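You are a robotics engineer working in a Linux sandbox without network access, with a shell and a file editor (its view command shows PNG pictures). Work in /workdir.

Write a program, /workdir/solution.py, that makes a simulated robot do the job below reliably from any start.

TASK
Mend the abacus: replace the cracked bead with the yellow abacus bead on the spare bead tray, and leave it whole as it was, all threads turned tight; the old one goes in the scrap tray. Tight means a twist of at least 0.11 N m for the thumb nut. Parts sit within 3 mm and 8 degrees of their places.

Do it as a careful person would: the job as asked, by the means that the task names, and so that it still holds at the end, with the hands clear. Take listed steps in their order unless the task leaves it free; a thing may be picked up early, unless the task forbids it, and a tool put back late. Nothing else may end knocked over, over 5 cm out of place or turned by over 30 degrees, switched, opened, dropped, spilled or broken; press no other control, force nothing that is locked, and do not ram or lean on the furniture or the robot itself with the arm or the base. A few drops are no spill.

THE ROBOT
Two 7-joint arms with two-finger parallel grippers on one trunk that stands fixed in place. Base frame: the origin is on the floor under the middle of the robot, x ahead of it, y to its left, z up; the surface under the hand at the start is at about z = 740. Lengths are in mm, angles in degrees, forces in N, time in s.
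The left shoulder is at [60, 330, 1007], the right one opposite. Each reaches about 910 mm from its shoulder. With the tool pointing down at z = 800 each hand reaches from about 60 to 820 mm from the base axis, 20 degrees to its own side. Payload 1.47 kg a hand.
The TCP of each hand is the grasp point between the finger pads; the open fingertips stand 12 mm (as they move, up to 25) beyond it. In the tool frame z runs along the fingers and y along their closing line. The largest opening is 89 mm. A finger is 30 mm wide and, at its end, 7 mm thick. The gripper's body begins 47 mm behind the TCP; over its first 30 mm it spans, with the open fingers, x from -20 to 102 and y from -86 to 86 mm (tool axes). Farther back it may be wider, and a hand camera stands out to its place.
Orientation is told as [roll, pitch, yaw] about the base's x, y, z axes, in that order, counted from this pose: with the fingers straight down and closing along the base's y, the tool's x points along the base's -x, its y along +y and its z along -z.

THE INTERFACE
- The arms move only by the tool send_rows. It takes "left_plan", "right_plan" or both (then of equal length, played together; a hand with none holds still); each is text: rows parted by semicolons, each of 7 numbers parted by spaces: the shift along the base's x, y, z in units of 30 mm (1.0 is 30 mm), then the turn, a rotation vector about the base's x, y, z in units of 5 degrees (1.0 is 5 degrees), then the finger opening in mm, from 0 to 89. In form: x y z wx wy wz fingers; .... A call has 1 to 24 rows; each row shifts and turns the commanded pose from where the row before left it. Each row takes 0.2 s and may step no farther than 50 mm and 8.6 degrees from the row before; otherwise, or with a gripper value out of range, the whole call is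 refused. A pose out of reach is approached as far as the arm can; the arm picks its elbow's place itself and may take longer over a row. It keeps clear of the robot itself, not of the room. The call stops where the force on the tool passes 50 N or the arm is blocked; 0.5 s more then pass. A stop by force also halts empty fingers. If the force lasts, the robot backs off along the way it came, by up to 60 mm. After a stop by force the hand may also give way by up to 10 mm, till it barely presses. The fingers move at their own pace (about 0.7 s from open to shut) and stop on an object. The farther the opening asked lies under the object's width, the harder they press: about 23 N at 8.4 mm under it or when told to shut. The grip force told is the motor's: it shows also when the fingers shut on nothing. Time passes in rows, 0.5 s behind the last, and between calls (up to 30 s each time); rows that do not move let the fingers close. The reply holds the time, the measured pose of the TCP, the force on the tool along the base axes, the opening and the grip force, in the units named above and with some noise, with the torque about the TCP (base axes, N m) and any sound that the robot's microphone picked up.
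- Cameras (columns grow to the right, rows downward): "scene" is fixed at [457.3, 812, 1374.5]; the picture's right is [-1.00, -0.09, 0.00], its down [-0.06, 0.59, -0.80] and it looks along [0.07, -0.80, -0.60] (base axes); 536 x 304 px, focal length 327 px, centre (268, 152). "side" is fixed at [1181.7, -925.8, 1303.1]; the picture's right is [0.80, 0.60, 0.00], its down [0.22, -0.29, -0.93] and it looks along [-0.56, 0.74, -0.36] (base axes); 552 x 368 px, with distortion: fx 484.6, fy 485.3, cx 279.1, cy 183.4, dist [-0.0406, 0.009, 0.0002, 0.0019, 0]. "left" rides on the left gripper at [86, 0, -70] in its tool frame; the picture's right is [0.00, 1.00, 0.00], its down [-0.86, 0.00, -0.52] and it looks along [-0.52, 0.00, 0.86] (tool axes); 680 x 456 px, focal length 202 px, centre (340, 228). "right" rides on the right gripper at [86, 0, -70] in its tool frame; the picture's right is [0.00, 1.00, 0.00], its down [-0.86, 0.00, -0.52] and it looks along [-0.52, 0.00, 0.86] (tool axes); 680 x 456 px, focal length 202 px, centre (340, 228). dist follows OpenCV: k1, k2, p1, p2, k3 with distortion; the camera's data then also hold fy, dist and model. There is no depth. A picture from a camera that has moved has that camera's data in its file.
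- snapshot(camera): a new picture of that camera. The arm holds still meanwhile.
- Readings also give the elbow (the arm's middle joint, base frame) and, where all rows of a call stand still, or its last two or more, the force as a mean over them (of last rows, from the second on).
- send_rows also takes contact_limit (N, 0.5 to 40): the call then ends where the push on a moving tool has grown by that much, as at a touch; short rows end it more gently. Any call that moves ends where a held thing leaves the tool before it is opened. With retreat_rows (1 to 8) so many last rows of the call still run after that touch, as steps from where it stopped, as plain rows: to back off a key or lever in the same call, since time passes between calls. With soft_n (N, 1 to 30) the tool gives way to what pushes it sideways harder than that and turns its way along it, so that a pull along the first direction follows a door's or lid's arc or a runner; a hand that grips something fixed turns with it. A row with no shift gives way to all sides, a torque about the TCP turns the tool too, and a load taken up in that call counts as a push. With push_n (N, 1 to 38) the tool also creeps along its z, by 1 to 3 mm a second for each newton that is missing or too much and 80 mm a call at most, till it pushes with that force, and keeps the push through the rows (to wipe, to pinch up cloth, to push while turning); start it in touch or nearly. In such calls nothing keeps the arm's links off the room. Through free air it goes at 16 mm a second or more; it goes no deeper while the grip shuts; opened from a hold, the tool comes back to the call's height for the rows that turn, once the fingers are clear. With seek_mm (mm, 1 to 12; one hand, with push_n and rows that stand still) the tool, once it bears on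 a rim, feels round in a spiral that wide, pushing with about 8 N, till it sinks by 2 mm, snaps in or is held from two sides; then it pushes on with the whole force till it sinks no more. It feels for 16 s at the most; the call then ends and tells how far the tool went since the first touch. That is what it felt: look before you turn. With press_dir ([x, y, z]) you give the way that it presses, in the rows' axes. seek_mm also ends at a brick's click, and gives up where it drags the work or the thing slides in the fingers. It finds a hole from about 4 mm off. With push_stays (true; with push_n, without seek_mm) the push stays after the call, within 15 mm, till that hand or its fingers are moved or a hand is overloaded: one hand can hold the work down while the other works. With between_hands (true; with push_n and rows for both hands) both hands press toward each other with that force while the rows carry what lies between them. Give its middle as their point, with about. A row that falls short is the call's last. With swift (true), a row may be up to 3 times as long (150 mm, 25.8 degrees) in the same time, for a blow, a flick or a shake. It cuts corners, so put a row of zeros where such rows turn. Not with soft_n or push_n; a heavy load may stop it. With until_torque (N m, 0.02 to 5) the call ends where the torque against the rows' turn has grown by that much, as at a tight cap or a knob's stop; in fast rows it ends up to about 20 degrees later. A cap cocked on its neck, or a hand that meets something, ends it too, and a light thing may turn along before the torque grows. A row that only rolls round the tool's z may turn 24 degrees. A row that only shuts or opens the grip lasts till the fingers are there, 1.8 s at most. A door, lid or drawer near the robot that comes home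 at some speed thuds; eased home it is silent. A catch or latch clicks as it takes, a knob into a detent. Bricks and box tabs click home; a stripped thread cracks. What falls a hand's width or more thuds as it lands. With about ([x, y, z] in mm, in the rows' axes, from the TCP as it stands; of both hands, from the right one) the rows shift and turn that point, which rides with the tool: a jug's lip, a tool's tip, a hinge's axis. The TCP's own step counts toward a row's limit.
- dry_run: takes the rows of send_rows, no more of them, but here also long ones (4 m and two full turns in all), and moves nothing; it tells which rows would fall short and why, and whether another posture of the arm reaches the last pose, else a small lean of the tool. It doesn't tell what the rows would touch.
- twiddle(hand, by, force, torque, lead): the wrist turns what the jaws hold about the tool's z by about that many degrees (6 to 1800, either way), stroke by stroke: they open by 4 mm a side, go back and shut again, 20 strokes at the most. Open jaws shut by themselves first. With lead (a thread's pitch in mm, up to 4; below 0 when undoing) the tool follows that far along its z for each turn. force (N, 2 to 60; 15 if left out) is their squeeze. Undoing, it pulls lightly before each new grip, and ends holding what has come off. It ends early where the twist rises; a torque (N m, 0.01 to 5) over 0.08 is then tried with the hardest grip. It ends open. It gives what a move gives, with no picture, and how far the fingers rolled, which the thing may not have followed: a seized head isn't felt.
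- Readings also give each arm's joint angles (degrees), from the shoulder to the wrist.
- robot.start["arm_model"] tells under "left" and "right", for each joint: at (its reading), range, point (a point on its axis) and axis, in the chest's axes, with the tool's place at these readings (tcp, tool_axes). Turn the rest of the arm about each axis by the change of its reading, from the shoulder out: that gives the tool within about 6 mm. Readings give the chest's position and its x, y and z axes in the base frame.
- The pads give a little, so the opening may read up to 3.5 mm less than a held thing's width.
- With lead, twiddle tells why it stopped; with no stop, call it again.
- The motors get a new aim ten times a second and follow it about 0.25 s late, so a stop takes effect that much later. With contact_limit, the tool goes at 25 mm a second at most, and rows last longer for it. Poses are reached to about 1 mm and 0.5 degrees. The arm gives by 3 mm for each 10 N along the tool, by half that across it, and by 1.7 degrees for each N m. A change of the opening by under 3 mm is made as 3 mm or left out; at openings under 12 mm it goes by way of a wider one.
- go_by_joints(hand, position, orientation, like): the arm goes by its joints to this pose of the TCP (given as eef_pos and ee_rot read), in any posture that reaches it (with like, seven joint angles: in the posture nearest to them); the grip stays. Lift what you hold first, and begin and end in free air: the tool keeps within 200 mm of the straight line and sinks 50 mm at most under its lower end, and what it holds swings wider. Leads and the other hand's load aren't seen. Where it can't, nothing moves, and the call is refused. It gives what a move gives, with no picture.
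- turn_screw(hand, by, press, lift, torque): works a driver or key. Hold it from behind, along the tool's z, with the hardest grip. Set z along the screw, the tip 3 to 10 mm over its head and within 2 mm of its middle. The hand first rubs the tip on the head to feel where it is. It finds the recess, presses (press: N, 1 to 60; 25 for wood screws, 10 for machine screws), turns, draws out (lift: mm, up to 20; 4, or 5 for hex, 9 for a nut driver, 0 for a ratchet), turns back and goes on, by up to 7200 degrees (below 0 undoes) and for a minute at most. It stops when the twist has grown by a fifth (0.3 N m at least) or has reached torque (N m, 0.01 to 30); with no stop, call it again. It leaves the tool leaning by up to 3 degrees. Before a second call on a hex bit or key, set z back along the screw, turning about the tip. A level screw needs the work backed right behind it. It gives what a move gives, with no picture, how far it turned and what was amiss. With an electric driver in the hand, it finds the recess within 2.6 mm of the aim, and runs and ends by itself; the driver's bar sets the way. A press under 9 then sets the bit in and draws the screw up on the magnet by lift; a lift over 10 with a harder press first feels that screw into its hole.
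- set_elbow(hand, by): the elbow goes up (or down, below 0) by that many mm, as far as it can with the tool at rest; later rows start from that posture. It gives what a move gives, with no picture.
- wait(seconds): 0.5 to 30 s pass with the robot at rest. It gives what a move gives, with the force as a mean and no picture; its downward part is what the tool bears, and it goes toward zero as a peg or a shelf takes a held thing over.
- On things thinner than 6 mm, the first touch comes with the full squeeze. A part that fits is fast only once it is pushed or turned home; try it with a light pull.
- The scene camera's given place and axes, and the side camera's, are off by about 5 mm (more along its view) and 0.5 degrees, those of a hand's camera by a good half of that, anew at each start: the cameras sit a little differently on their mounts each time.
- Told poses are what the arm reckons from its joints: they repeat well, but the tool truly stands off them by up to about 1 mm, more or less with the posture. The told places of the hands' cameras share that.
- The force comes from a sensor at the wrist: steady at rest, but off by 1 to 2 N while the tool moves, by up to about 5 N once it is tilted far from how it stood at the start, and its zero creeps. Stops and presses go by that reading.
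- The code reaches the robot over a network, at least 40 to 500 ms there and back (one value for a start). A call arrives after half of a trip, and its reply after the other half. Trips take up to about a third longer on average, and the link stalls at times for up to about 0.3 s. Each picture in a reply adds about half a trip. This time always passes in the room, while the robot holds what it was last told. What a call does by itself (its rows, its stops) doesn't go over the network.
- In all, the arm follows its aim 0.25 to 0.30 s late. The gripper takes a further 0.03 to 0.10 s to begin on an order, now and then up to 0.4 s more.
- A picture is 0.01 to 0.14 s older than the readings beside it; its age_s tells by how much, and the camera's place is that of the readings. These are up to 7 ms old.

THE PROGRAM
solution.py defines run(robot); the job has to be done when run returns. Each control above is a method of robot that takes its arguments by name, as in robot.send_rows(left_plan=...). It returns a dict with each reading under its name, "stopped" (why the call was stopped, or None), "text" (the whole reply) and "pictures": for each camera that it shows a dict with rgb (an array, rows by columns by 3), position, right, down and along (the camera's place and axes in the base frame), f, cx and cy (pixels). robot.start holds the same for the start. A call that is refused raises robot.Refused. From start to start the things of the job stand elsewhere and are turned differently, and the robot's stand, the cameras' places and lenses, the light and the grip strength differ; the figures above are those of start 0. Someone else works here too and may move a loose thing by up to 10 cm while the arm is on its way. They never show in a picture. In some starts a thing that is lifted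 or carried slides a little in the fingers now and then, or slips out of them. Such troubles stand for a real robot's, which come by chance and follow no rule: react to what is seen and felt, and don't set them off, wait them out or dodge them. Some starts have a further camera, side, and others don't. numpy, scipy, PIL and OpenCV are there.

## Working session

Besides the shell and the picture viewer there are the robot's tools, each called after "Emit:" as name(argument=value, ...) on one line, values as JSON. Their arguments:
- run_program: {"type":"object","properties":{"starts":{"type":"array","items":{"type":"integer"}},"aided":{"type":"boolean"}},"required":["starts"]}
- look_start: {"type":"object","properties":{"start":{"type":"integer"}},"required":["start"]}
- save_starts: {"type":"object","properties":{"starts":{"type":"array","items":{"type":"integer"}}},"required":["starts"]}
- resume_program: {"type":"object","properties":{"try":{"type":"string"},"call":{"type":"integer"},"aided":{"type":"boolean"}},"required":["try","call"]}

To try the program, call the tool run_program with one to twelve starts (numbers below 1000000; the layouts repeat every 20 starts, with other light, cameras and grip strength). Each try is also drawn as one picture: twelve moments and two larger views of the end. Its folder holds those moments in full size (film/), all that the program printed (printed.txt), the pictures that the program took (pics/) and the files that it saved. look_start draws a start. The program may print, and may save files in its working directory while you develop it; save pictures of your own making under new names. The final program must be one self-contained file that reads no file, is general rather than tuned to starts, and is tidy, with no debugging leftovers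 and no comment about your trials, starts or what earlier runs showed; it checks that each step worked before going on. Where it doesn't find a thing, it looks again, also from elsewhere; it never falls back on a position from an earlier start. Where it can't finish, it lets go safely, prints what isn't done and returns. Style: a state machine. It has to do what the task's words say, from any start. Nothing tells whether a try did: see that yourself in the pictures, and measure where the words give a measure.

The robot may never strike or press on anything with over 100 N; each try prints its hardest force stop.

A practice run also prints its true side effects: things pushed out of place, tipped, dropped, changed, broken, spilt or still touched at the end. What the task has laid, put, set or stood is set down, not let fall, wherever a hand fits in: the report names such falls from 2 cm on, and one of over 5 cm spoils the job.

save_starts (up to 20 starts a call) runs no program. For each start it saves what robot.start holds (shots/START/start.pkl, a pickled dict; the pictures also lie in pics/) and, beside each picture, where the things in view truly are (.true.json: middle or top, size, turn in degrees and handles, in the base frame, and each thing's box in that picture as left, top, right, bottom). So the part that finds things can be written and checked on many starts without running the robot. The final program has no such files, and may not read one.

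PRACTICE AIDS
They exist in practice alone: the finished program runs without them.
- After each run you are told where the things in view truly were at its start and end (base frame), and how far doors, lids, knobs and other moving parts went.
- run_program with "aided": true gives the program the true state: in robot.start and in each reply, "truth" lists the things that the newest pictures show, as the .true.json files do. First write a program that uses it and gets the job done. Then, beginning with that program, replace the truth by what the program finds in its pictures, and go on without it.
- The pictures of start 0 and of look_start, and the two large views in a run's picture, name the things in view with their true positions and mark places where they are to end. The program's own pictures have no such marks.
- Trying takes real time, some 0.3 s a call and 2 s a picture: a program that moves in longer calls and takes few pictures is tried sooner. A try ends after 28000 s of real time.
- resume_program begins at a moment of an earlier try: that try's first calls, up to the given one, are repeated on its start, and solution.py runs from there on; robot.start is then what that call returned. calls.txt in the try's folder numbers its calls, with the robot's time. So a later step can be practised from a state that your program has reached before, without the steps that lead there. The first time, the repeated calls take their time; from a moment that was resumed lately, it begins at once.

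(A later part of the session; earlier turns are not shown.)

View /workdir/v/end_035.png

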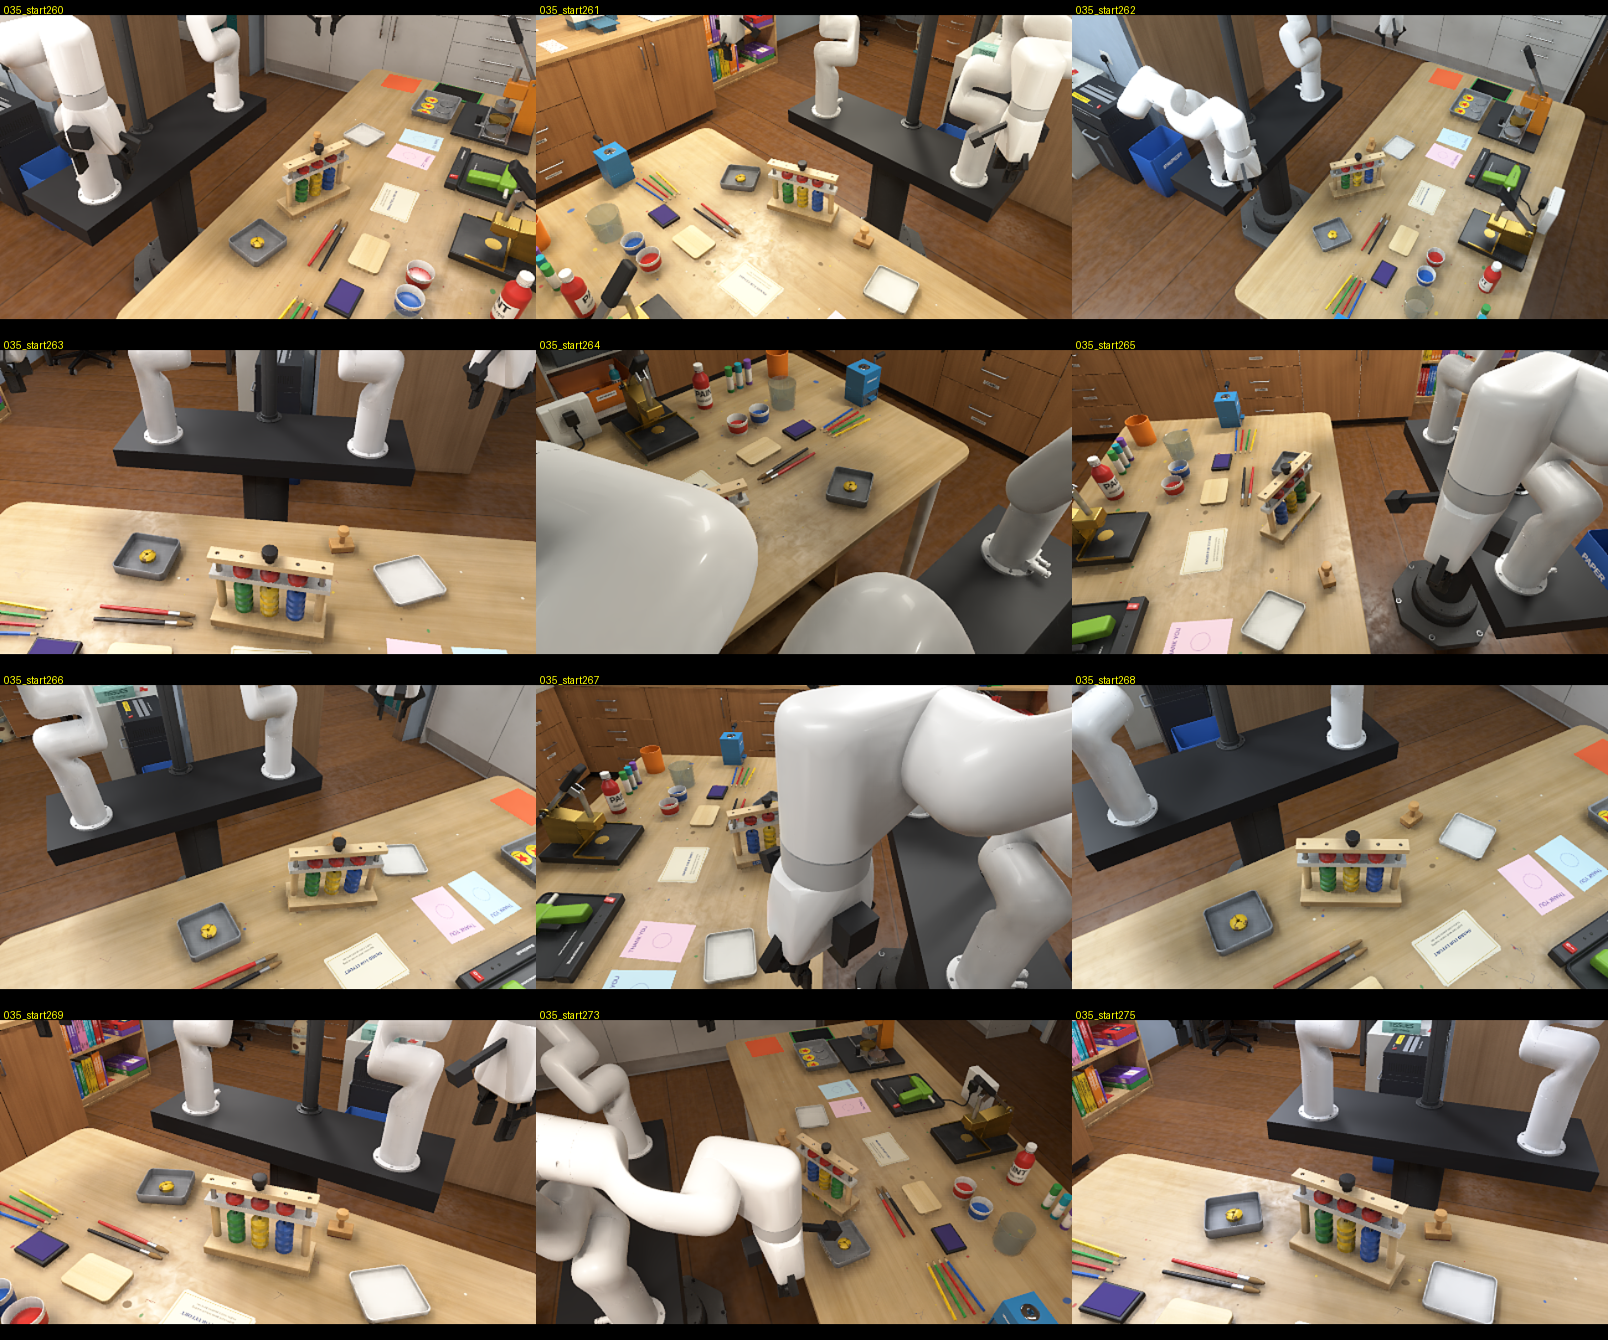

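```bash
cd /workdir && cat src/a_geom.py src/b_view.py
```

```text
"""Mend the abacus: take it apart, swap the cracked bead for the spare one, and put it together again.

Lengths are in mm, angles in degrees, forces in N.  The abacus has its own frame: the origin lies on the
table under the middle rod, y runs along the row of rods towards the blue beads, z points up.
"""
from collections import Counter
from contextlib import suppress
from copy import copy
from enum import Enum
from functools import cached_property
from operator import itemgetter

import cv2
import numpy as np
from scipy.spatial import ConvexHull
from scipy.spatial.transform import Rotation

TABLE = 740.0
UP = np.array([0.0, 0.0, 1.0])


# ---------------------------------------------------------------- geometry

def wrap(angle, period=360.0):
    return (angle + period / 2) % period - period / 2


def turn(rotvec):
    return Rotation.from_rotvec(rotvec, degrees=True).as_matrix()


def towards(angle):
    return np.array([np.cos(np.radians(angle)), np.sin(np.radians(angle)), 0.0])


def bearing(vector):
    return np.degrees(np.arctan2(vector[1], vector[0]))


def at_height(point, z):
    return np.array([point[0], point[1], z], float)


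def apart(a, b):
    """Distance as seen from above."""
    return float(np.hypot(a[0] - b[0], a[1] - b[1]))


class Pose:
    """A rigid placement: origin p and axes R."""

    def __init__(self, p, R=np.eye(3)):
        self.p, self.R = np.array(p, float), R

    @staticmethod
    def upright(p, yaw=0.0):
        return Pose(p, turn([0, 0, yaw]))

    def __call__(self, points):
        return np.asarray(points, float) @ self.R.T + self.p

    def __mul__(self, other):
        return Pose(self(other.p), self.R @ other.R)

    def inverse(self):
        return Pose(-self.p @ self.R, self.R.T)

    def nudged(self, step):
        """Shifted along and turned about its own axes."""
        return self * Pose(step[:3], turn(step[3:]))

    def shifted(self, vector):
        return Pose(self.p + vector, self.R)

    @property
    def yaw(self):
        return bearing(self.R[:, 0])

    @property
    def lean(self):
        return np.degrees(np.arccos(np.clip(self.R[2, 2], -1, 1)))


# ---------------------------------------------------------------- shapes

class Solid:
    """A convex piece of a model.  Its outline is looked for by its colour, its lines by any contrast."""

    def __init__(self, corners, colour=None, lines=(), coarse=None):
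        self.corners, self.colour, self.lines = np.array(corners, float), colour, list(lines)
        hull = ConvexHull(self.corners if coarse is None else coarse)
        self.planes = np.unique(hull.equations.round(5), axis=0)

    def moved(self, pose):
        solid, normals = copy(self), self.planes[:, :3] @ pose.R.T
        solid.corners, solid.lines = pose(self.corners), [pose(line) for line in self.lines]
        solid.planes = np.column_stack([normals, self.planes[:, 3] - normals @ pose.p])
        return solid


def circle(radius, y, z, count=36):
    angle = np.arange(count) * 2 * np.pi / count
    return np.column_stack([radius * np.cos(angle), y + radius * np.sin(angle), np.full(count, z)])


def box_corners(xs, ys, zs):
    return np.array([(x, y, z) for x in xs for y in ys for z in zs], float)


def lathe(profile, y=0.0, z=0.0, colour='any'):
    """A round solid from (radius, height) pairs."""
    fine, coarse = (np.vstack([circle(r, y, z + h, count) for r, h in profile]) for count in (36, 12))
    return Solid(fine, colour, coarse=coarse)


def block(width, length, foot, top, holes=()):
    """A box with round holes (y, radius) in its top."""
    corners = box_corners((-width / 2, width / 2), (-length / 2, length / 2), (foot, top))
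    lines = [corners[[i, i | bit]] for i in range(8) for bit in (1, 2, 4) if not i & bit]
    lines += [circle(radius, y, top, 24)[np.arange(25) % 24] for y, radius in holes]
    return Solid(corners, lines=lines)


ROD_PITCH, POST_Y = 50.0, 94.0
BEAD_HEIGHT, BAR_HEIGHT, NUT_HEIGHT = 18.0, 12.0, 25.0
BASE_TOP, BEAM_SEAT, RAIL_SEAT, ROD_TIP, THREAD_TIP = 24.0, 114.0, 158.0, 169.0, 182.0
BEAD_PROFILE = [(8, 0), (17.9, 5.2), (17.9, 12.8), (8, 18)]


def bead_shape(colour, y=0.0, z=0.0):
    return [lathe(BEAD_PROFILE, y, z, colour)]


def bar_shape(rod_hole, post_hole):
    holes = [(y, rod_hole) for y in (-ROD_PITCH, 0, ROD_PITCH)] + [(y, post_hole) for y in (-POST_Y, POST_Y)]
    return [block(28, 220, 0, BAR_HEIGHT, holes)]


def nut_shape():
    return [lathe([(8.5, 0), (8.5, 13)]), lathe([(13.7, 13), (13.7, NUT_HEIGHT)])]


def toppled(shape, middle, lean):
    """The shape tipped towards +y; it rests on z = 0, with the point of its axis at height middle over the origin."""
    pose = Pose(np.zeros(3), turn([-lean, 0, 0])) * Pose(-middle * UP)
    lowest = min(pose(solid.corners)[:, 2].min() for solid in shape)
    return [solid.moved(pose.shifted(-lowest * UP)) for solid in shape]


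def frame_shape():
    """What is never taken off the abacus."""
    solids = [block(79.4, 219.4, 0, 22.4)]
    for y in (-POST_Y, POST_Y):
        solids.append(lathe([(8.7, BASE_TOP), (8.7, BEAM_SEAT)], y))
        solids.append(lathe([(5.4, BEAM_SEAT), (5.4, RAIL_SEAT)], y))
        solids.append(lathe([(3, RAIL_SEAT), (3, ROD_TIP - 3), (1.6, ROD_TIP - 1)], y))
    for y, colour, count, tip in ((ROD_PITCH, 'blue', 4, ROD_TIP), (0, 'yellow', 3, THREAD_TIP),
                                  (-ROD_PITCH, 'green', 4, ROD_TIP)):
        solids.append(lathe([(2.9, BASE_TOP), (2.9, tip - 2), (1.7, tip)], y))
        for level in range(count):
            solids += bead_shape(colour, y, BASE_TOP + level * BEAD_HEIGHT)
    return solids


def abacus_bounds():
    return [block(84, 224, 0, BASE_TOP + 2), block(40, 224, 0, ROD_TIP + 3), block(32, 32, 0, 198)]


def fingertip(gap):
    """How far the fingertips stand beyond the TCP."""
    return float(np.interp(gap, [0, 28, 36, 45, 50, 60, 89], [24.6, 25.2, 24.9, 23.9, 23.2, 21.4, 12.4]))


def hand_shape(gap):
    """The fingers, their links and the palm, in the tool frame."""
    tip, half = fingertip(gap), gap / 2
    solids = [Solid(box_corners((-38, 40), (-65, 65), (-150, -50)))]
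    for side in (-1, 1):
        solids.append(Solid(np.vstack([box_corners((-16, 16), (half, half + 9), (tip,)),
                                       box_corners((-16, 16), (half, half + 14), (tip - 45,))]) * [1, side, 1]))
        solids.append(Solid(np.vstack([box_corners((-16, 16), (half + 2, half + 22), (tip - 40,)),
                                       box_corners((-16, 16), (half, half + 42), (-55,))]) * [1, side, 1]))
    return solids


def hand_points(gap):
    """Points on those sides of the hand, wrist and forearm that may meet things on the table, in the tool frame."""
    tip, half = fingertip(gap), gap / 2
    rings = [((-15, 0, 15), half + 9, tip), ((-15, 15), half + 14, tip - 20), ((-16, 16), half + 22, -20),
             ((-16, 16), half + 42, -52), ((-38, 0, 38, 102), 30, -50), ((-38, 38), 65, -52), ((-38, 38), 65, -100),
             ((-48,), 30, -100), ((-50,), 35, -140), ((-55,), 35, -180)]
    rings += [((-75, -40), y, z) for y in (20, 55) for z in (-220, -260)]
    rings += [((0,), y, z) for y in (35, 90, 150) for z in (-220, -300, -380)]
    return np.vstack([box_corners(xs, (-y, y), (z,)) for xs, y, z in rings])


# ---------------------------------------------------------------- pictures

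def ramp(value, low, high):
    return np.clip((value - low) / (high - low), 0, 1)


def sample(image, pixels, outside=0.0):
    flat = np.clip(pixels.reshape(-1, 2), -9, 9999).astype(np.float32)
    count = len(flat)
    flat = np.vstack([flat, np.zeros((-count % 512 or 512 * (not count), 2), np.float32)]).reshape(-1, 512, 2)
    values = cv2.remap(image, flat, None, cv2.INTER_LINEAR, borderMode=cv2.BORDER_CONSTANT, borderValue=outside)
    return values.reshape(-1, *image.shape[2:])[:count].reshape(pixels.shape[:-1] + image.shape[2:])


def hidden_by(planes, eye, points, margin):
    """Which points have this convex solid, grown by margin, between themselves and the eye."""
    start = planes[:, :3] @ eye + planes[:, 3] - np.reshape(margin, (-1, 1))
    slope = (points - eye) @ planes[:, :3].T
    slope[np.abs(slope) < 1e-9] = 1e-9
    cross = -start / slope
    enter = np.where(slope < 0, cross, 0).max(axis=1)
    leave = np.where(slope > 0, cross, 1).min(axis=1)
    return enter < np.minimum(leave, 1)


WOOD = np.array([190.0, 160.0, 117.0], np.float32)


def balanced(rgb):
    """Scaled so that the table has the same colour in every picture."""
    pixels = rgb[::3, ::3]
    r, g, b = cv2.split(pixels + 1)
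    wood = (g > 70) & (r > 1.02 * g) & (r < 1.4 * g) & (g > 1.12 * b) & (g < 1.8 * b)
    return rgb * WOOD / np.median(pixels[wood], axis=0) if wood.mean() > 0.08 else rgb


class View:
    """A picture and its camera.  That of a hand also knows the tool, and how the camera sits on its mount."""

    def __init__(self, picture, mount=np.zeros(6), tool=None, gap=89.0):
        self.rgb = cv2.GaussianBlur(np.asarray(picture['rgb'], np.float32), (0, 0), 0.6)
        if tool is not None:
            self.rgb = balanced(self.rgb)
        self.told = Pose(picture['position'], np.column_stack([picture[k] for k in ('right', 'down', 'along')]))
        self.focal = np.array([picture['f'], picture.get('fy', picture['f'])], float)
        self.centre = np.array([picture['cx'], picture['cy']], float) - 0.5
        self.dist = picture.get('dist')
        self.mount, self.tool, self.gap = mount, tool, gap
        self.colours = {}

    @property
    def camera(self):
        return self.told.nudged(self.mount)

    @cached_property
    def hand(self):
        return hand_shape(self.gap) if self.tool is not None else []

    def project(self, points, camera=None):
        """Pixels of points; what lies behind the camera lands outside the picture."""
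        local = (camera or self.camera).inverse()(points)
        plane = local[..., :2] / np.maximum(local[..., 2:], 1.0)
        seen = (local[..., 2:] > 5) & (np.abs(plane).max(axis=-1, keepdims=True) < 2.5)
        if self.dist is not None:
            k1, k2, p1, p2 = self.dist[:4]
            x, y = plane[..., 0], plane[..., 1]
            r2 = x * x + y * y
            radial = 1 + k1 * r2 + k2 * r2 * r2
            plane = np.stack([x * radial + 2 * p1 * x * y + p2 * (r2 + 2 * x * x),
                              y * radial + p1 * (r2 + 2 * y * y) + 2 * p2 * x * y], axis=-1)
        return np.where(seen, self.centre + self.focal * plane, -999.0)

    def inside(self, pixels, border=1):
        height, width = self.rgb.shape[:2]
        return (pixels.min(axis=-1) > border) & (pixels[..., 0] < width - 1 - border) \
            & (pixels[..., 1] < height - 1 - border)

    def shows(self, points, covers=()):
        """Which points are in the picture, and behind neither the hand nor the covers."""
        shown = self.inside(self.project(points), 3)
        for solids, placement in list(covers) + ([(self.hand, self.tool)] if self.hand else []):
            local, margin = placement.inverse(), 7.0 if solids is self.hand else 4.0
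            for solid in solids:
                shown[shown] = ~hidden_by(solid.planes, local(self.camera.p), local(points[shown]), margin)
        return shown

    def colour(self, name):
        """How much each pixel looks like that colour, from 0 to 1."""
        if name not in self.colours:
            r, g, b = cv2.split(self.rgb + 4)
            top, low = np.maximum(np.maximum(r, g), b), np.minimum(np.minimum(r, g), b)
            self.colours[name] = {
                'red': lambda: ramp(r / np.maximum(g, b), 1.6, 2.2),
                'green': lambda: ramp(g / np.maximum(r, b), 1.08, 1.35),
                'blue': lambda: ramp(b / np.maximum(r, g), 1.1, 1.45),
                'yellow': lambda: ramp(g * g / (r * b), 1.4, 1.8) * ramp(g / r, 0.6, 0.7) * ramp(g / r, 1.1, 1.0),
                'black': lambda: ramp(top, 130, 70) * ramp(top / low, 1.9, 1.5),
                'pale': lambda: ramp(g / b, 1.25, 1.15) * ramp(top, 50, 80),
                'warm': lambda: ramp(g / b, 1.15, 1.25),
                'grey': lambda: ramp(top / low, 1.4, 1.25),
                'bright': lambda: ramp(g / WOOD[1], 1.1, 1.2),
                'wood': lambda: ramp(np.abs(r / g - 1.16), 0.15, 0.09) * ramp(np.abs(g / b - 1.33), 0.29, 0.23)
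                * ramp(g, 50, 70),
            }[name]().astype(np.float32)
        return self.colours[name]


# ---------------------------------------------------------------- fitting models to edges

def along_line(points, pixels, spacing=3.0):
    """Evenly spaced points on a polyline, with its normals in the picture."""
    steps = np.diff(pixels, axis=0)
    lengths = np.linalg.norm(steps, axis=1) + 1e-9
    ends = np.cumsum(lengths)
    count = int(ends[-1] / spacing)
    marks = (np.arange(count) + 0.5) * ends[-1] / max(count, 1)
    i = np.searchsorted(ends, marks)
    share = 1 - (ends[i] - marks) / lengths[i]
    return points[i] + share[:, None] * (points[i + 1] - points[i]), steps[i, ::-1] * [1, -1] / lengths[i, None]


class Edges:
    """The visible edge points of a placed model, and the picture's edges that run beside them."""
    STEP = 0.5

    def __init__(self, view, shape, pose, span, covers=()):
        self.view = view
        self.points, self.normals, owners = self.outline(shape, pose)
        eye, world = view.camera.p, pose(self.points)
        self.pixels = view.project(world)
        keep = view.inside(self.pixels, 4)
        others = list(covers) + ([(view.hand, view.tool)] if view.hand else [])
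        for solids, placement in [(shape, pose)] + others:
            local = placement.inverse()
            for index, solid in enumerate(solids):
                margin = np.where(owners[keep] == index, -0.3, 0.6) if solids is shape else 1.5
                keep[keep] = ~hidden_by(solid.planes, local(eye), local(world[keep]), margin)
        self.points, self.normals, self.pixels = self.points[keep], self.normals[keep], self.pixels[keep]
        self.owners = owners[keep]
        self.offsets = np.arange(-span - 0.5, span + 0.6, self.STEP)
        self.contrast, self.strength = self.profiles(np.array([str(solid.colour) for solid in shape])[self.owners])

    def outline(self, shape, pose):
        found = [(np.zeros((0, 3)), np.zeros((0, 2)), np.zeros(0, int))]
        for index, solid in enumerate(shape):
            lines = solid.lines
            if solid.colour:
                pixels = self.view.project(pose(solid.corners))
                hull = cv2.convexHull(pixels.astype(np.float32), returnPoints=False).ravel()
                lines = [solid.corners[np.append(hull, hull[0])]] if pixels.min() > -900 else []
            for line in lines:
                if len(line) == 2:
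                    line = np.linspace(line[0], line[1], 12)
                pixels = self.view.project(pose(line))
                seen = pixels[:, 0] > -900
                if seen.sum() > 1:
                    points, normals = along_line(line[seen], pixels[seen])
                    found.append((points, normals, np.full(len(points), index)))
        return (np.concatenate(column) for column in zip(*found))

    def profiles(self, colours):
        """The contrast across each edge point, and how much it speaks for the model's edge (0 to 1)."""
        tangents = self.normals[:, ::-1] * [1, -1]
        across = lambda offsets: self.pixels[:, None] + offsets[:, None] * self.normals[:, None]
        slope = sum(sample(self.view.rgb, across(self.offsets + 0.5) + side * tangents[:, None])
                    - sample(self.view.rgb, across(self.offsets - 0.5) + side * tangents[:, None])
                    for side in (-1, 0, 1)) / 3
        contrast = np.linalg.norm(slope, axis=-1) * self.view.inside(across(self.offsets), 2)
        strength = contrast ** 2 / (contrast ** 2 + 8.0 ** 2)
        for name in set(colours) - {'any', 'None'}:
            mine, image = colours == name, self.view.colour(name)
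            drop = sample(image, across(self.offsets - 2)[mine]) - sample(image, across(self.offsets + 2)[mine])
            strength[mine] *= ramp(drop, 0.1, 0.4)
        return contrast, strength

    def moved(self, pose, camera=None):
        """How far the edge points lie off their first places, across the edges, with the model at pose."""
        return ((self.view.project(pose(self.points), camera) - self.pixels) * self.normals).sum(axis=1)

    @cached_property
    def peaks(self):
        """Offsets and strengths of the ridges of contrast."""
        left, mid, right = self.contrast[:, :-2], self.contrast[:, 1:-1], self.contrast[:, 2:]
        ridge = (mid >= left) & (mid > right)
        shift = 0.5 * (right - left) / np.where(ridge, 2 * mid - left - right, 1e9)
        sharp = mid / np.maximum(self.contrast.max(axis=1, keepdims=True), 1e-6)
        return self.offsets[1:-1] + self.STEP * shift, self.strength[:, 1:-1] * ridge * np.sqrt(sharp)

    def nearest(self, moved, width):
        """The likeliest picture edge for each point: how far off it lies, and its weight."""
        offsets, strength = self.peaks
        miss = offsets - moved[:, None]
        weight = strength / (1 + (miss / width) ** 2) ** 2
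        best = np.arange(len(moved)), weight.argmax(axis=1)
        return miss[best], weight[best]

    def agreement(self):
        """For each point, whether the picture has an edge there."""
        miss, weight = self.nearest(np.zeros(len(self.points)), 1.0)
        return (np.abs(miss) < 1.0) & (weight > 0.12)


def capture(views, shape, pose, reach, swing, covers=(), axes=(0, 1, 5)):
    """The best of all poses within reach (mm, along the first axes) and swing (degrees, about the last) of this one."""
    radius = max(np.abs(solid.corners[:, :2]).max() for solid in shape)
    steps = [np.linspace(-reach, reach, 21)] * (len(axes) - 1) + [np.linspace(-swing, swing, 13 if swing else 1)]
    grid = np.stack(np.meshgrid(*steps), -1).reshape(-1, len(axes))
    score = np.zeros(len(grid))
    for view in views:
        scale = view.focal[0] / max(np.linalg.norm(view.camera.p - pose.p) - 150, 90)
        edges = Edges(view, shape, pose, int(min(30, 3 + scale * (reach + radius * np.radians(swing)))), covers)
        rates = np.array([edges.moved(pose.nudged(np.eye(6)[axis])) for axis in axes])
        offsets, strength = edges.peaks
        if not len(offsets):
            continue
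        spread = max(1.5, scale * reach / 10) / Edges.STEP
        ridges = cv2.GaussianBlur(strength.astype(np.float32), (0, 0), spread, sigmaY=1e-3)
        bins = np.rint((grid @ rates - edges.offsets[1]) / Edges.STEP).astype(int)
        score += ridges[np.arange(len(ridges)), np.clip(bins, 0, ridges.shape[1] - 1)].sum(axis=1)
    return pose.nudged(grid[score.argmax()] @ np.eye(6)[list(axes)]) if score.any() else pose


def settle(edge_sets, place, doubt, start=None, widths=(2.0, 1.5, 1.0, 0.7, 0.5, 0.5)):
    """Robust least squares over the edge points.  place(values, view) gives the model's pose and the camera's;
    doubt is the spread that the values are expected to have round zero."""
    values = np.zeros(len(doubt)) if start is None else np.array(start, float)
    free = np.flatnonzero(doubt)
    for width in widths:
        normal, gradient = np.diag(4.0 / doubt[free] ** 2), -4.0 * values[free] / doubt[free] ** 2
        for edges in edge_sets:
            moved = edges.moved(*place(values, edges.view))
            rates = np.array([edges.moved(*place(values + 0.01 * np.eye(len(values))[axis], edges.view)) - moved
                              for axis in free]) / 0.01
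            miss, weight = edges.nearest(moved, width)
            normal += (rates * weight) @ rates.T
            gradient += (rates * weight) @ miss
        values[free] += np.linalg.solve(normal, gradient)
    return values


def fit(views, shape, pose, doubt, covers=()):
    """Refine a pose that is nearly right.  Also tells what share of the model's edges the pictures show."""
    values, doubt = np.zeros(6), np.array(doubt, float)
    for span in (5, 3):
        edge_sets = [Edges(view, shape, pose.nudged(values), span, covers) for view in views]
        values = settle(edge_sets, lambda step, view: (pose.nudged(step), None), doubt, values)
    pose = pose.nudged(values)
    return pose, support(views, shape, pose, covers)


def support(views, shape, pose, covers=()):
    agree = np.concatenate([Edges(view, shape, pose, 2, covers).agreement() for view in views])
    return agree.sum() / max(len(agree), 8)


UNCALIBRATED = (5, 5, 8, 1, 1, 3)  # the doubt about a pose that is seen by a camera whose mount is not known yet


def calibrate(views, shape, pose):
    """Find how a hand's camera sits on its mount, from several views of one thing.  None if they disagree."""
    own = [max((fit([view], shape, capture([view], shape, pose.shifted(lift * UP), 12, 3), UNCALIBRATED)
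                for lift in (0, -9, 9)), key=itemgetter(1)) for view in views]
    edge_sets = [Edges(view, shape, found, 2) for view, (found, share) in zip(views, own) if share > 0.5]
    if len(edge_sets) < 4:
        return None
    place = lambda values, view: (pose.nudged(values[:6]), view.told.nudged(values[6:]))
    doubt = np.array([20, 20, 1, 0, 0, 10, 4, 4, 4, 0.6, 0.6, 0.6])
    values = settle(edge_sets, place, doubt, widths=(20, 10, 5, 3, 2, 1, 0.7))
    for _ in range(2):
        for view in views:
            view.mount = values[6:]
        values = settle([Edges(view, shape, pose.nudged(values[:6]), 3) for view in views], place, doubt, values)
    pose = pose.nudged(values[:6])
    if min(support([view], shape, pose) for view in views) < 0.5:
        return None
    return values[6:], pose
```

```bash
cd /workdir && cat src/c_find.py src/d_parts.py
```

```text
# ---------------------------------------------------------------- finding things

class Grid:
    """Cells on the table, as a picture whose columns follow x and whose rows follow y."""

    def __init__(self, xs, ys, cell):
        self.origin, self.cell = np.array([xs[0], ys[0]], float), cell
        self.xy = np.stack(np.meshgrid(np.arange(*xs, cell), np.arange(*ys, cell)), axis=-1).astype(float)

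    @staticmethod
    def around(point, reach, cell):
        return Grid((point[0] - reach, point[0] + reach), (point[1] - reach, point[1] + reach), cell)

    def points(self, z):
        return np.dstack([self.xy, np.full(self.xy.shape[:2], z)])

    def read(self, layer, points, outside=0.0):
        return sample(layer, (np.asarray(points)[..., :2] - self.origin) / self.cell, outside)

    def slid(self, layer, vector):
        """What the layer holds at that offset from each cell."""
        return self.read(layer, self.xy + vector[:2])

    def blurred(self, layer, width):
        return cv2.GaussianBlur(layer.astype(np.float32), (0, 0), width / self.cell)

    def ring(self, inner, outer):
        steps = np.arange(-int(outer / self.cell), int(outer / self.cell) + 1) * self.cell
        radius = np.hypot(*np.meshgrid(steps, steps))
        return ((radius >= inner) & (radius <= outer)).astype(np.uint8)

    def ring_mean(self, layer, inner, outer):
        ring = self.ring(inner, outer).astype(np.float32)
        return cv2.filter2D(layer.astype(np.float32), -1, ring / ring.sum(), borderType=cv2.BORDER_CONSTANT)

    def paint(self, layer, points, value):
        """Fill the outline of these points."""
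        cells = np.rint((points[:, :2] - self.origin) / self.cell).astype(np.int32)
        cv2.fillConvexPoly(layer, cv2.convexHull(cells), value)

    def peaks(self, score_at, yaws, least, spacing):
        """Up to four poses on the table at which the score peaks, the best first."""
        best, best_yaw = np.zeros(self.xy.shape[:2], np.float32), np.zeros(self.xy.shape[:2])
        for yaw in yaws:
            score = score_at(yaw)
            best_yaw[score > best] = yaw
            best = np.maximum(best, score)
        poses = []
        while len(poses) < 4 and best.max() > least:
            point = self.xy.reshape(-1, 2)[best.argmax()]
            poses.append(Pose.upright(at_height(point, TABLE), best_yaw.flat[best.argmax()]))
            best[np.linalg.norm(self.xy - point, axis=-1) < spacing] = 0
        return poses


def search_abacus(views):
    """Rough poses of the abacus, from its three coloured stacks of beads."""
    grid = Grid((150, 950), (-550, 550), 5.0)
    stacks = []
    for colour, levels in (('blue', (35, 60, 85)), ('yellow', (35, 50, 70)), ('green', (35, 60, 85))):
        stacks.append([grid.blurred(np.mean([sample(view.colour(colour), view.project(grid.points(TABLE + z)))
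                                             for z in levels], axis=0), 7.5) for view in views])

    def score_at(yaw):
        step = towards(yaw + 90) * ROD_PITCH
        return sum(np.cbrt(np.maximum(grid.slid(blue, step) - blue / 2, 0) * yellow
                           * np.maximum(grid.slid(green, -step) - green / 2, 0))
                   for blue, yellow, green in zip(*stacks))

    return grid.peaks(score_at, np.arange(-180, 180, 5.0), 0.12, 60)


def search_round(view, grid, covers, colour, radius, level):
    """Rough places of a round thing of that colour, which is widest at that level."""
    points = grid.points(level)
    pixels, shown = view.project(points), view.shows(points, covers)
    layer, red = (sample(view.colour(name), pixels) * shown for name in (colour, 'red'))
    score = grid.ring_mean(layer - 3 * red * (colour != 'red'), 0, radius) \
        - 2 * grid.ring_mean(layer, 1.5 * radius, 2 * radius)
    return grid.peaks(lambda yaw: score, [0.0], 0.45, 1.6 * radius)


def search_bar(view, grid, covers, colour):
    """Rough poses of a bar of that colour or in glare, from its five holes, which also match a hole or two off."""
    points = grid.points(TABLE + BAR_HEIGHT)
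    pixels, shown = view.project(points), view.shows(points, covers)
    light = sample(view.rgb, pixels).mean(axis=-1)
    holes = grid.blurred(ramp(light / (cv2.erode(light, grid.ring(9, 11)) + 1), 0.97, 0.85) * shown, 1.2)
    face = grid.ring_mean(sample(np.maximum(view.colour(colour), view.colour('bright')), pixels) * shown, 0, 8)

    def score_at(yaw):
        along = towards(yaw + 90)
        return np.mean([grid.slid(holes, y * along) for y in (-POST_Y, -ROD_PITCH, 0, ROD_PITCH, POST_Y)], axis=0) \
            * np.mean([grid.slid(face - holes, y * along) for y in (-72, -25, 25, 72)], axis=0)

    return [pose.nudged([0, slip, 0, 0, 0, 0]) for pose in grid.peaks(score_at, np.arange(-90, 90, 2.5), 0.3, 70)[:2]
            for slip in (0, -47, 47, -94, 94)]


def search_scrap_tray(view, covers):
    """The middle of the grey tray that stands free on the table, or None.  Its walls are darker than its floor."""
    grid = Grid.around(view.camera.p, 1.1 * (view.camera.p[2] - TABLE), 3.0)
    points = grid.points(TABLE + 15)
    pixels, shown = view.project(points), view.shows(points, covers)
    grey, wood = (sample(view.colour(colour), pixels) * shown for colour in ('grey', 'wood'))
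    light, wood_around = sample(view.rgb, pixels)[..., 1], grid.ring_mean(wood, 80, 100)
    floor, walls = (grid.ring_mean(light, *radii) * wood_around / (grid.ring_mean(light * wood, 80, 100) + 1)
                    for radii in ((0, 35), (45, 57)))
    free = wood_around > 0.8 * grid.ring_mean(shown, 80, 100)
    likely = (grid.ring_mean(shown, 0, 80) > 0.97) & (grid.ring_mean(grey, 0, 45) > 0.55) \
        & (floor > 0.68) & (floor < 1.15) & (walls < 0.88)
    peaks = grid.peaks(lambda yaw: grid.blurred(shown - wood, 32) * free * (walls > 0.45), [0.0], 0.65, 100)
    return next((pose.p for pose in peaks if grid.read(likely.astype(np.float32), pose.p) > 0.5), None)


class TableMap:
    """How high things stand on the table, as far as the hands' cameras tell."""
    LOW, TALL, ABACUS = 30, 75, 198

    def __init__(self):
        self.grid = Grid((150, 1050), (-750, 1000), 4.0)
        self.height = np.full(self.grid.xy.shape[:2], self.TALL, np.uint8)
        self.votes_for_table = np.zeros(self.height.shape)

    def update(self, view, abacus, covers, parts):
        """Enter what a view shows; the abacus, the known parts and glare on wood known to be bare are left out."""
        points = self.grid.points(TABLE)
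        near = np.linalg.norm(self.grid.xy - view.camera.p[:2], axis=-1) < 1.2 * (view.camera.p[2] - TABLE)
        shown, open_air = np.zeros_like(near), np.zeros_like(near)
        shown[near] = view.shows(points[near], covers)
        shown = cv2.erode(shown.astype(np.uint8), np.ones((5, 5))) > 0
        open_air[shown] = view.shows(points[shown], parts)
        pixels = view.project(points)
        light = self.grid.blurred(np.log(sample(view.rgb, pixels) + 6), 2.5)
        edge = np.hypot(*(cv2.Sobel(light, -1, *order) for order in ((1, 0), (0, 1)))).max(axis=-1) > 0.8
        glare = (sample(view.colour('bright'), pixels) > 0.5) & (self.height == 0)
        foreign = (sample(view.colour('wood'), pixels) < 0.5) & ~glare
        tall = cv2.morphologyEx((foreign & (sample(view.colour('pale'), pixels) < 0.5)).astype(np.uint8),
                                cv2.MORPH_OPEN, np.ones((3, 3))) > 0
        busy = (edge | foreign) & ~(cv2.dilate((shown & ~open_air).astype(np.uint8), np.ones((5, 5))) > 0)
        _, labels, sizes, _ = cv2.connectedComponentsWithStats(busy.astype(np.uint8))
        busy &= sizes[labels, cv2.CC_STAT_AREA] > 25
        self.height[shown] = (busy * np.where(tall, self.TALL, self.LOW))[shown]
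        self.votes_for_table[shown] += np.where(busy, -2, 1)[shown]
        self.grid.paint(self.height, abacus(box_corners((-56, 56), (-126, 126), (0,))), 0)

    def table_top(self):
        """The outline of the wide stretches of bare wood."""
        bare = cv2.morphologyEx((self.votes_for_table > 0).astype(np.uint8), cv2.MORPH_OPEN, np.ones((13, 13)))
        _, labels, sizes, _ = cv2.connectedComponentsWithStats(bare)
        wide = (bare > 0) & (sizes[labels, cv2.CC_STAT_AREA] > 1500)
        top = np.zeros_like(self.height)
        if wide.any():
            self.grid.paint(top, self.grid.xy[wide], 1)
        return top

    def room(self, abacus, outlines, tray=None):
        """The free space between the things seen, the abacus and the outlines; a tray at that point is left out."""
        grid, top = self.grid, self.table_top()
        height = self.height * cv2.erode(top, np.ones((5, 5)))
        if tray is not None:
            height[(np.linalg.norm(grid.xy - tray[:2], axis=-1) < 95) & (height == self.LOW)] = 0
        for outline in outlines:
            grid.paint(height, outline, self.LOW)
        if abacus is not None:
            grid.paint(height, abacus(box_corners((-46, 46), (-118, 118), (0,))), self.ABACUS)
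        distance = lambda free: cv2.distanceTransform(free.astype(np.uint8), cv2.DIST_L2, 5).clip(0, 99) * grid.cell
        return Room(grid, distance(top), {level: distance(height < level) - distance(height >= level)
                                          for level in (self.LOW, self.TALL, self.ABACUS)})


class Room:
    """Distances to the table's edge, and to the things that reach each level; within a thing they are negative."""

    def __init__(self, grid, to_edge, to_things):
        self.grid, self.to_edge, self.to_things = grid, to_edge, to_things

    def clearances(self, points, places):
        """For each level and place, how far these points, set down there, stay from the things of that level."""
        return np.array([self.grid.read(distance, places[:, None] + points[points[:, 2] < level + 6], 99.0).min(axis=1)
                         for level, distance in self.to_things.items()])

    def clearance(self, points, places):
        return self.clearances(points, places).min(axis=0)

    def inland(self, points, places):
        """For each place, how far these points stay from the table's edge."""
        return self.grid.read(self.to_edge, places[:, None] + points).min(axis=1)


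# ---------------------------------------------------------------- the parts

TRAY_FLOOR = 4.0


class Place(Enum):
    ABACUS, HAND, TABLE, SCRAP_TRAY, UNKNOWN = range(5)


class Part:
    """A loose part.  Its frame has the origin in the middle of its foot; the fingers close along its x."""
    upright_tilt, toppled_tilt = 0.0, 0.0
    leans, middle = (0,), 0.0  # how far from upright a fall may leave it, and the height of its widest piece
    turns = (90.0, -90.0)      # the hand's headings against the abacus with which it can be gripped there
    leeway = 3.0               # how far above or below its seat a picture may show it
    least_share = 0.68         # how much of its edges a search has to find
    close_share = 0.55         # and how much a close look at its place
    stations = (0.0,)          # where along it the hand has to fit when it lies on the table

    def __init__(self, name, shape, colour, y, z, place=Place.ABACUS):
        self.name, self.colour, self.place = name, colour, place
        self.shapes, self.lean = {lean: toppled(shape, self.middle, lean) for lean in self.leans}, 0
        self.seat = np.array([0.0, y, z])
        self.pose = None      # where it was last known to lie
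        self.in_hand = None   # its pose in the tool frame
        self.spot = None      # the place on the table that is kept for it
        self.turn = None      # the one of its turns with which it was taken off

    @property
    def shape(self):
        return self.shapes[self.lean]

    @property
    def tilt(self):
        """How the hand leans to grip it."""
        return self.toppled_tilt if self.lean else self.upright_tilt

    @property
    def on_side(self):
        return 0 < self.lean < 180

    @property
    def swing(self):
        """How far its turn about the vertical is searched."""
        return 15.0 if self.on_side else 0.0

    @property
    def seat_opening(self):
        return self.opening

    @property
    def level(self):
        """The height of what it lies on."""
        return TABLE + TRAY_FLOOR if self.pose is None else self.pose.p[2]

    @property
    def bite(self):
        """How far it could slide down before it left the fingertips."""
        return (fingertip(self.width) - self.in_hand(self.shoulder * UP)[2]) / np.cos(np.radians(self.tilt))

    def on_seat(self):
        return [solid.moved(Pose(self.seat)) for solid in self.shapes[0]]

    def tcp(self, foot, heading):
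        """Where the TCP has to be to grip it."""
        return foot + (30 * UP - np.copysign(4.6, self.tilt) * towards(heading) if self.tilt else self.grip_height * UP)

    def hand_around(self, heading):
        """The open hand's points, from the part's foot."""
        return np.vstack([Pose(self.tcp(station * towards(heading), heading), tool_axes(heading, self.tilt))(
            hand_points(self.opening)) for station in self.stations])

    def outline(self, pose):
        """The room that it takes on the table."""
        return pose(circle(24, 0, 0, 12))

    def headings(self, pose):
        """The headings with which it can be taken from the table, and what speaks against each."""
        if self.on_side:
            return [(pose.yaw + 90, 0), (pose.yaw - 90, 30)]
        return [(heading, 0) for heading in np.arange(-180.0, 180.0, 15.0)]


class Nut(Part):
    width, shoulder, opening, grip_height = 27.6, NUT_HEIGHT, 44.0, 31.0
    leans, middle = (0, 68, 90, 180), 19.0

    def search(self, view, grid, covers):
        return search_round(view, grid, covers, self.colour, 14, self.level + 19)


class Bead(Part):
    width, shoulder, opening = 35.0, 12.8, 52.0
    leans, middle = (0, 90), BEAD_HEIGHT / 2

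    def search(self, view, grid, covers):
        return search_round(view, grid, covers, self.colour, 18, self.level + 9)


class RedBead(Bead):
    """It is gripped deeply, with the fingertips on either side of the bar that it lies on."""
    grip_height = 19.5

    def search(self, view, grid, covers):
        return [rough for level in (TABLE, TABLE + BAR_HEIGHT)
                for rough in search_round(view, grid, covers, self.colour, 18, level + 9)]

    def headings(self, pose):
        return Bar.headings(self, pose) if pose.p[2] > TABLE + BAR_HEIGHT / 2 else super().headings(pose)


class LowBead(Bead):
    """It sits so far down its rod that the hand has to lean, with the fingers between the neighbouring beads."""
    upright_tilt, seat_opening, leeway = 35.0, 41.7, 8.0
    turns = (0.0, 180.0)


class Handle(LowBead):
    """What the whole abacus is carried by: its nut or its middle rod."""

    def __init__(self, name, width, z):
        super().__init__(name, nut_shape(), None, 0, z)
        self.width, self.seat_opening = width, width + 16.4


class Bar(Part):
    width, shoulder, opening, grip_height, swing = 28.0, BAR_HEIGHT, 46.0, 26.0, 4.0
    close_share = 0.75

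    def search(self, view, grid, covers):
        return search_bar(view, grid, covers, self.colour) + [self.pose]

    def outline(self, pose):
        fingers = box_corners((-32, 32), (min(self.stations) - 15, max(self.stations) + 15), (0,))
        return pose(np.vstack([box_corners((-14, 14), np.linspace(-110, 110, 15), (0,)), fingers]))

    def headings(self, pose):
        return [(pose.yaw + 90, 0), (pose.yaw - 90, 15)]


class Rail(Bar):
    """While it lies on the table, the red beads are kept on it."""
    stations, least_share = (72.0, 25.0, -25.0), 0.8
```

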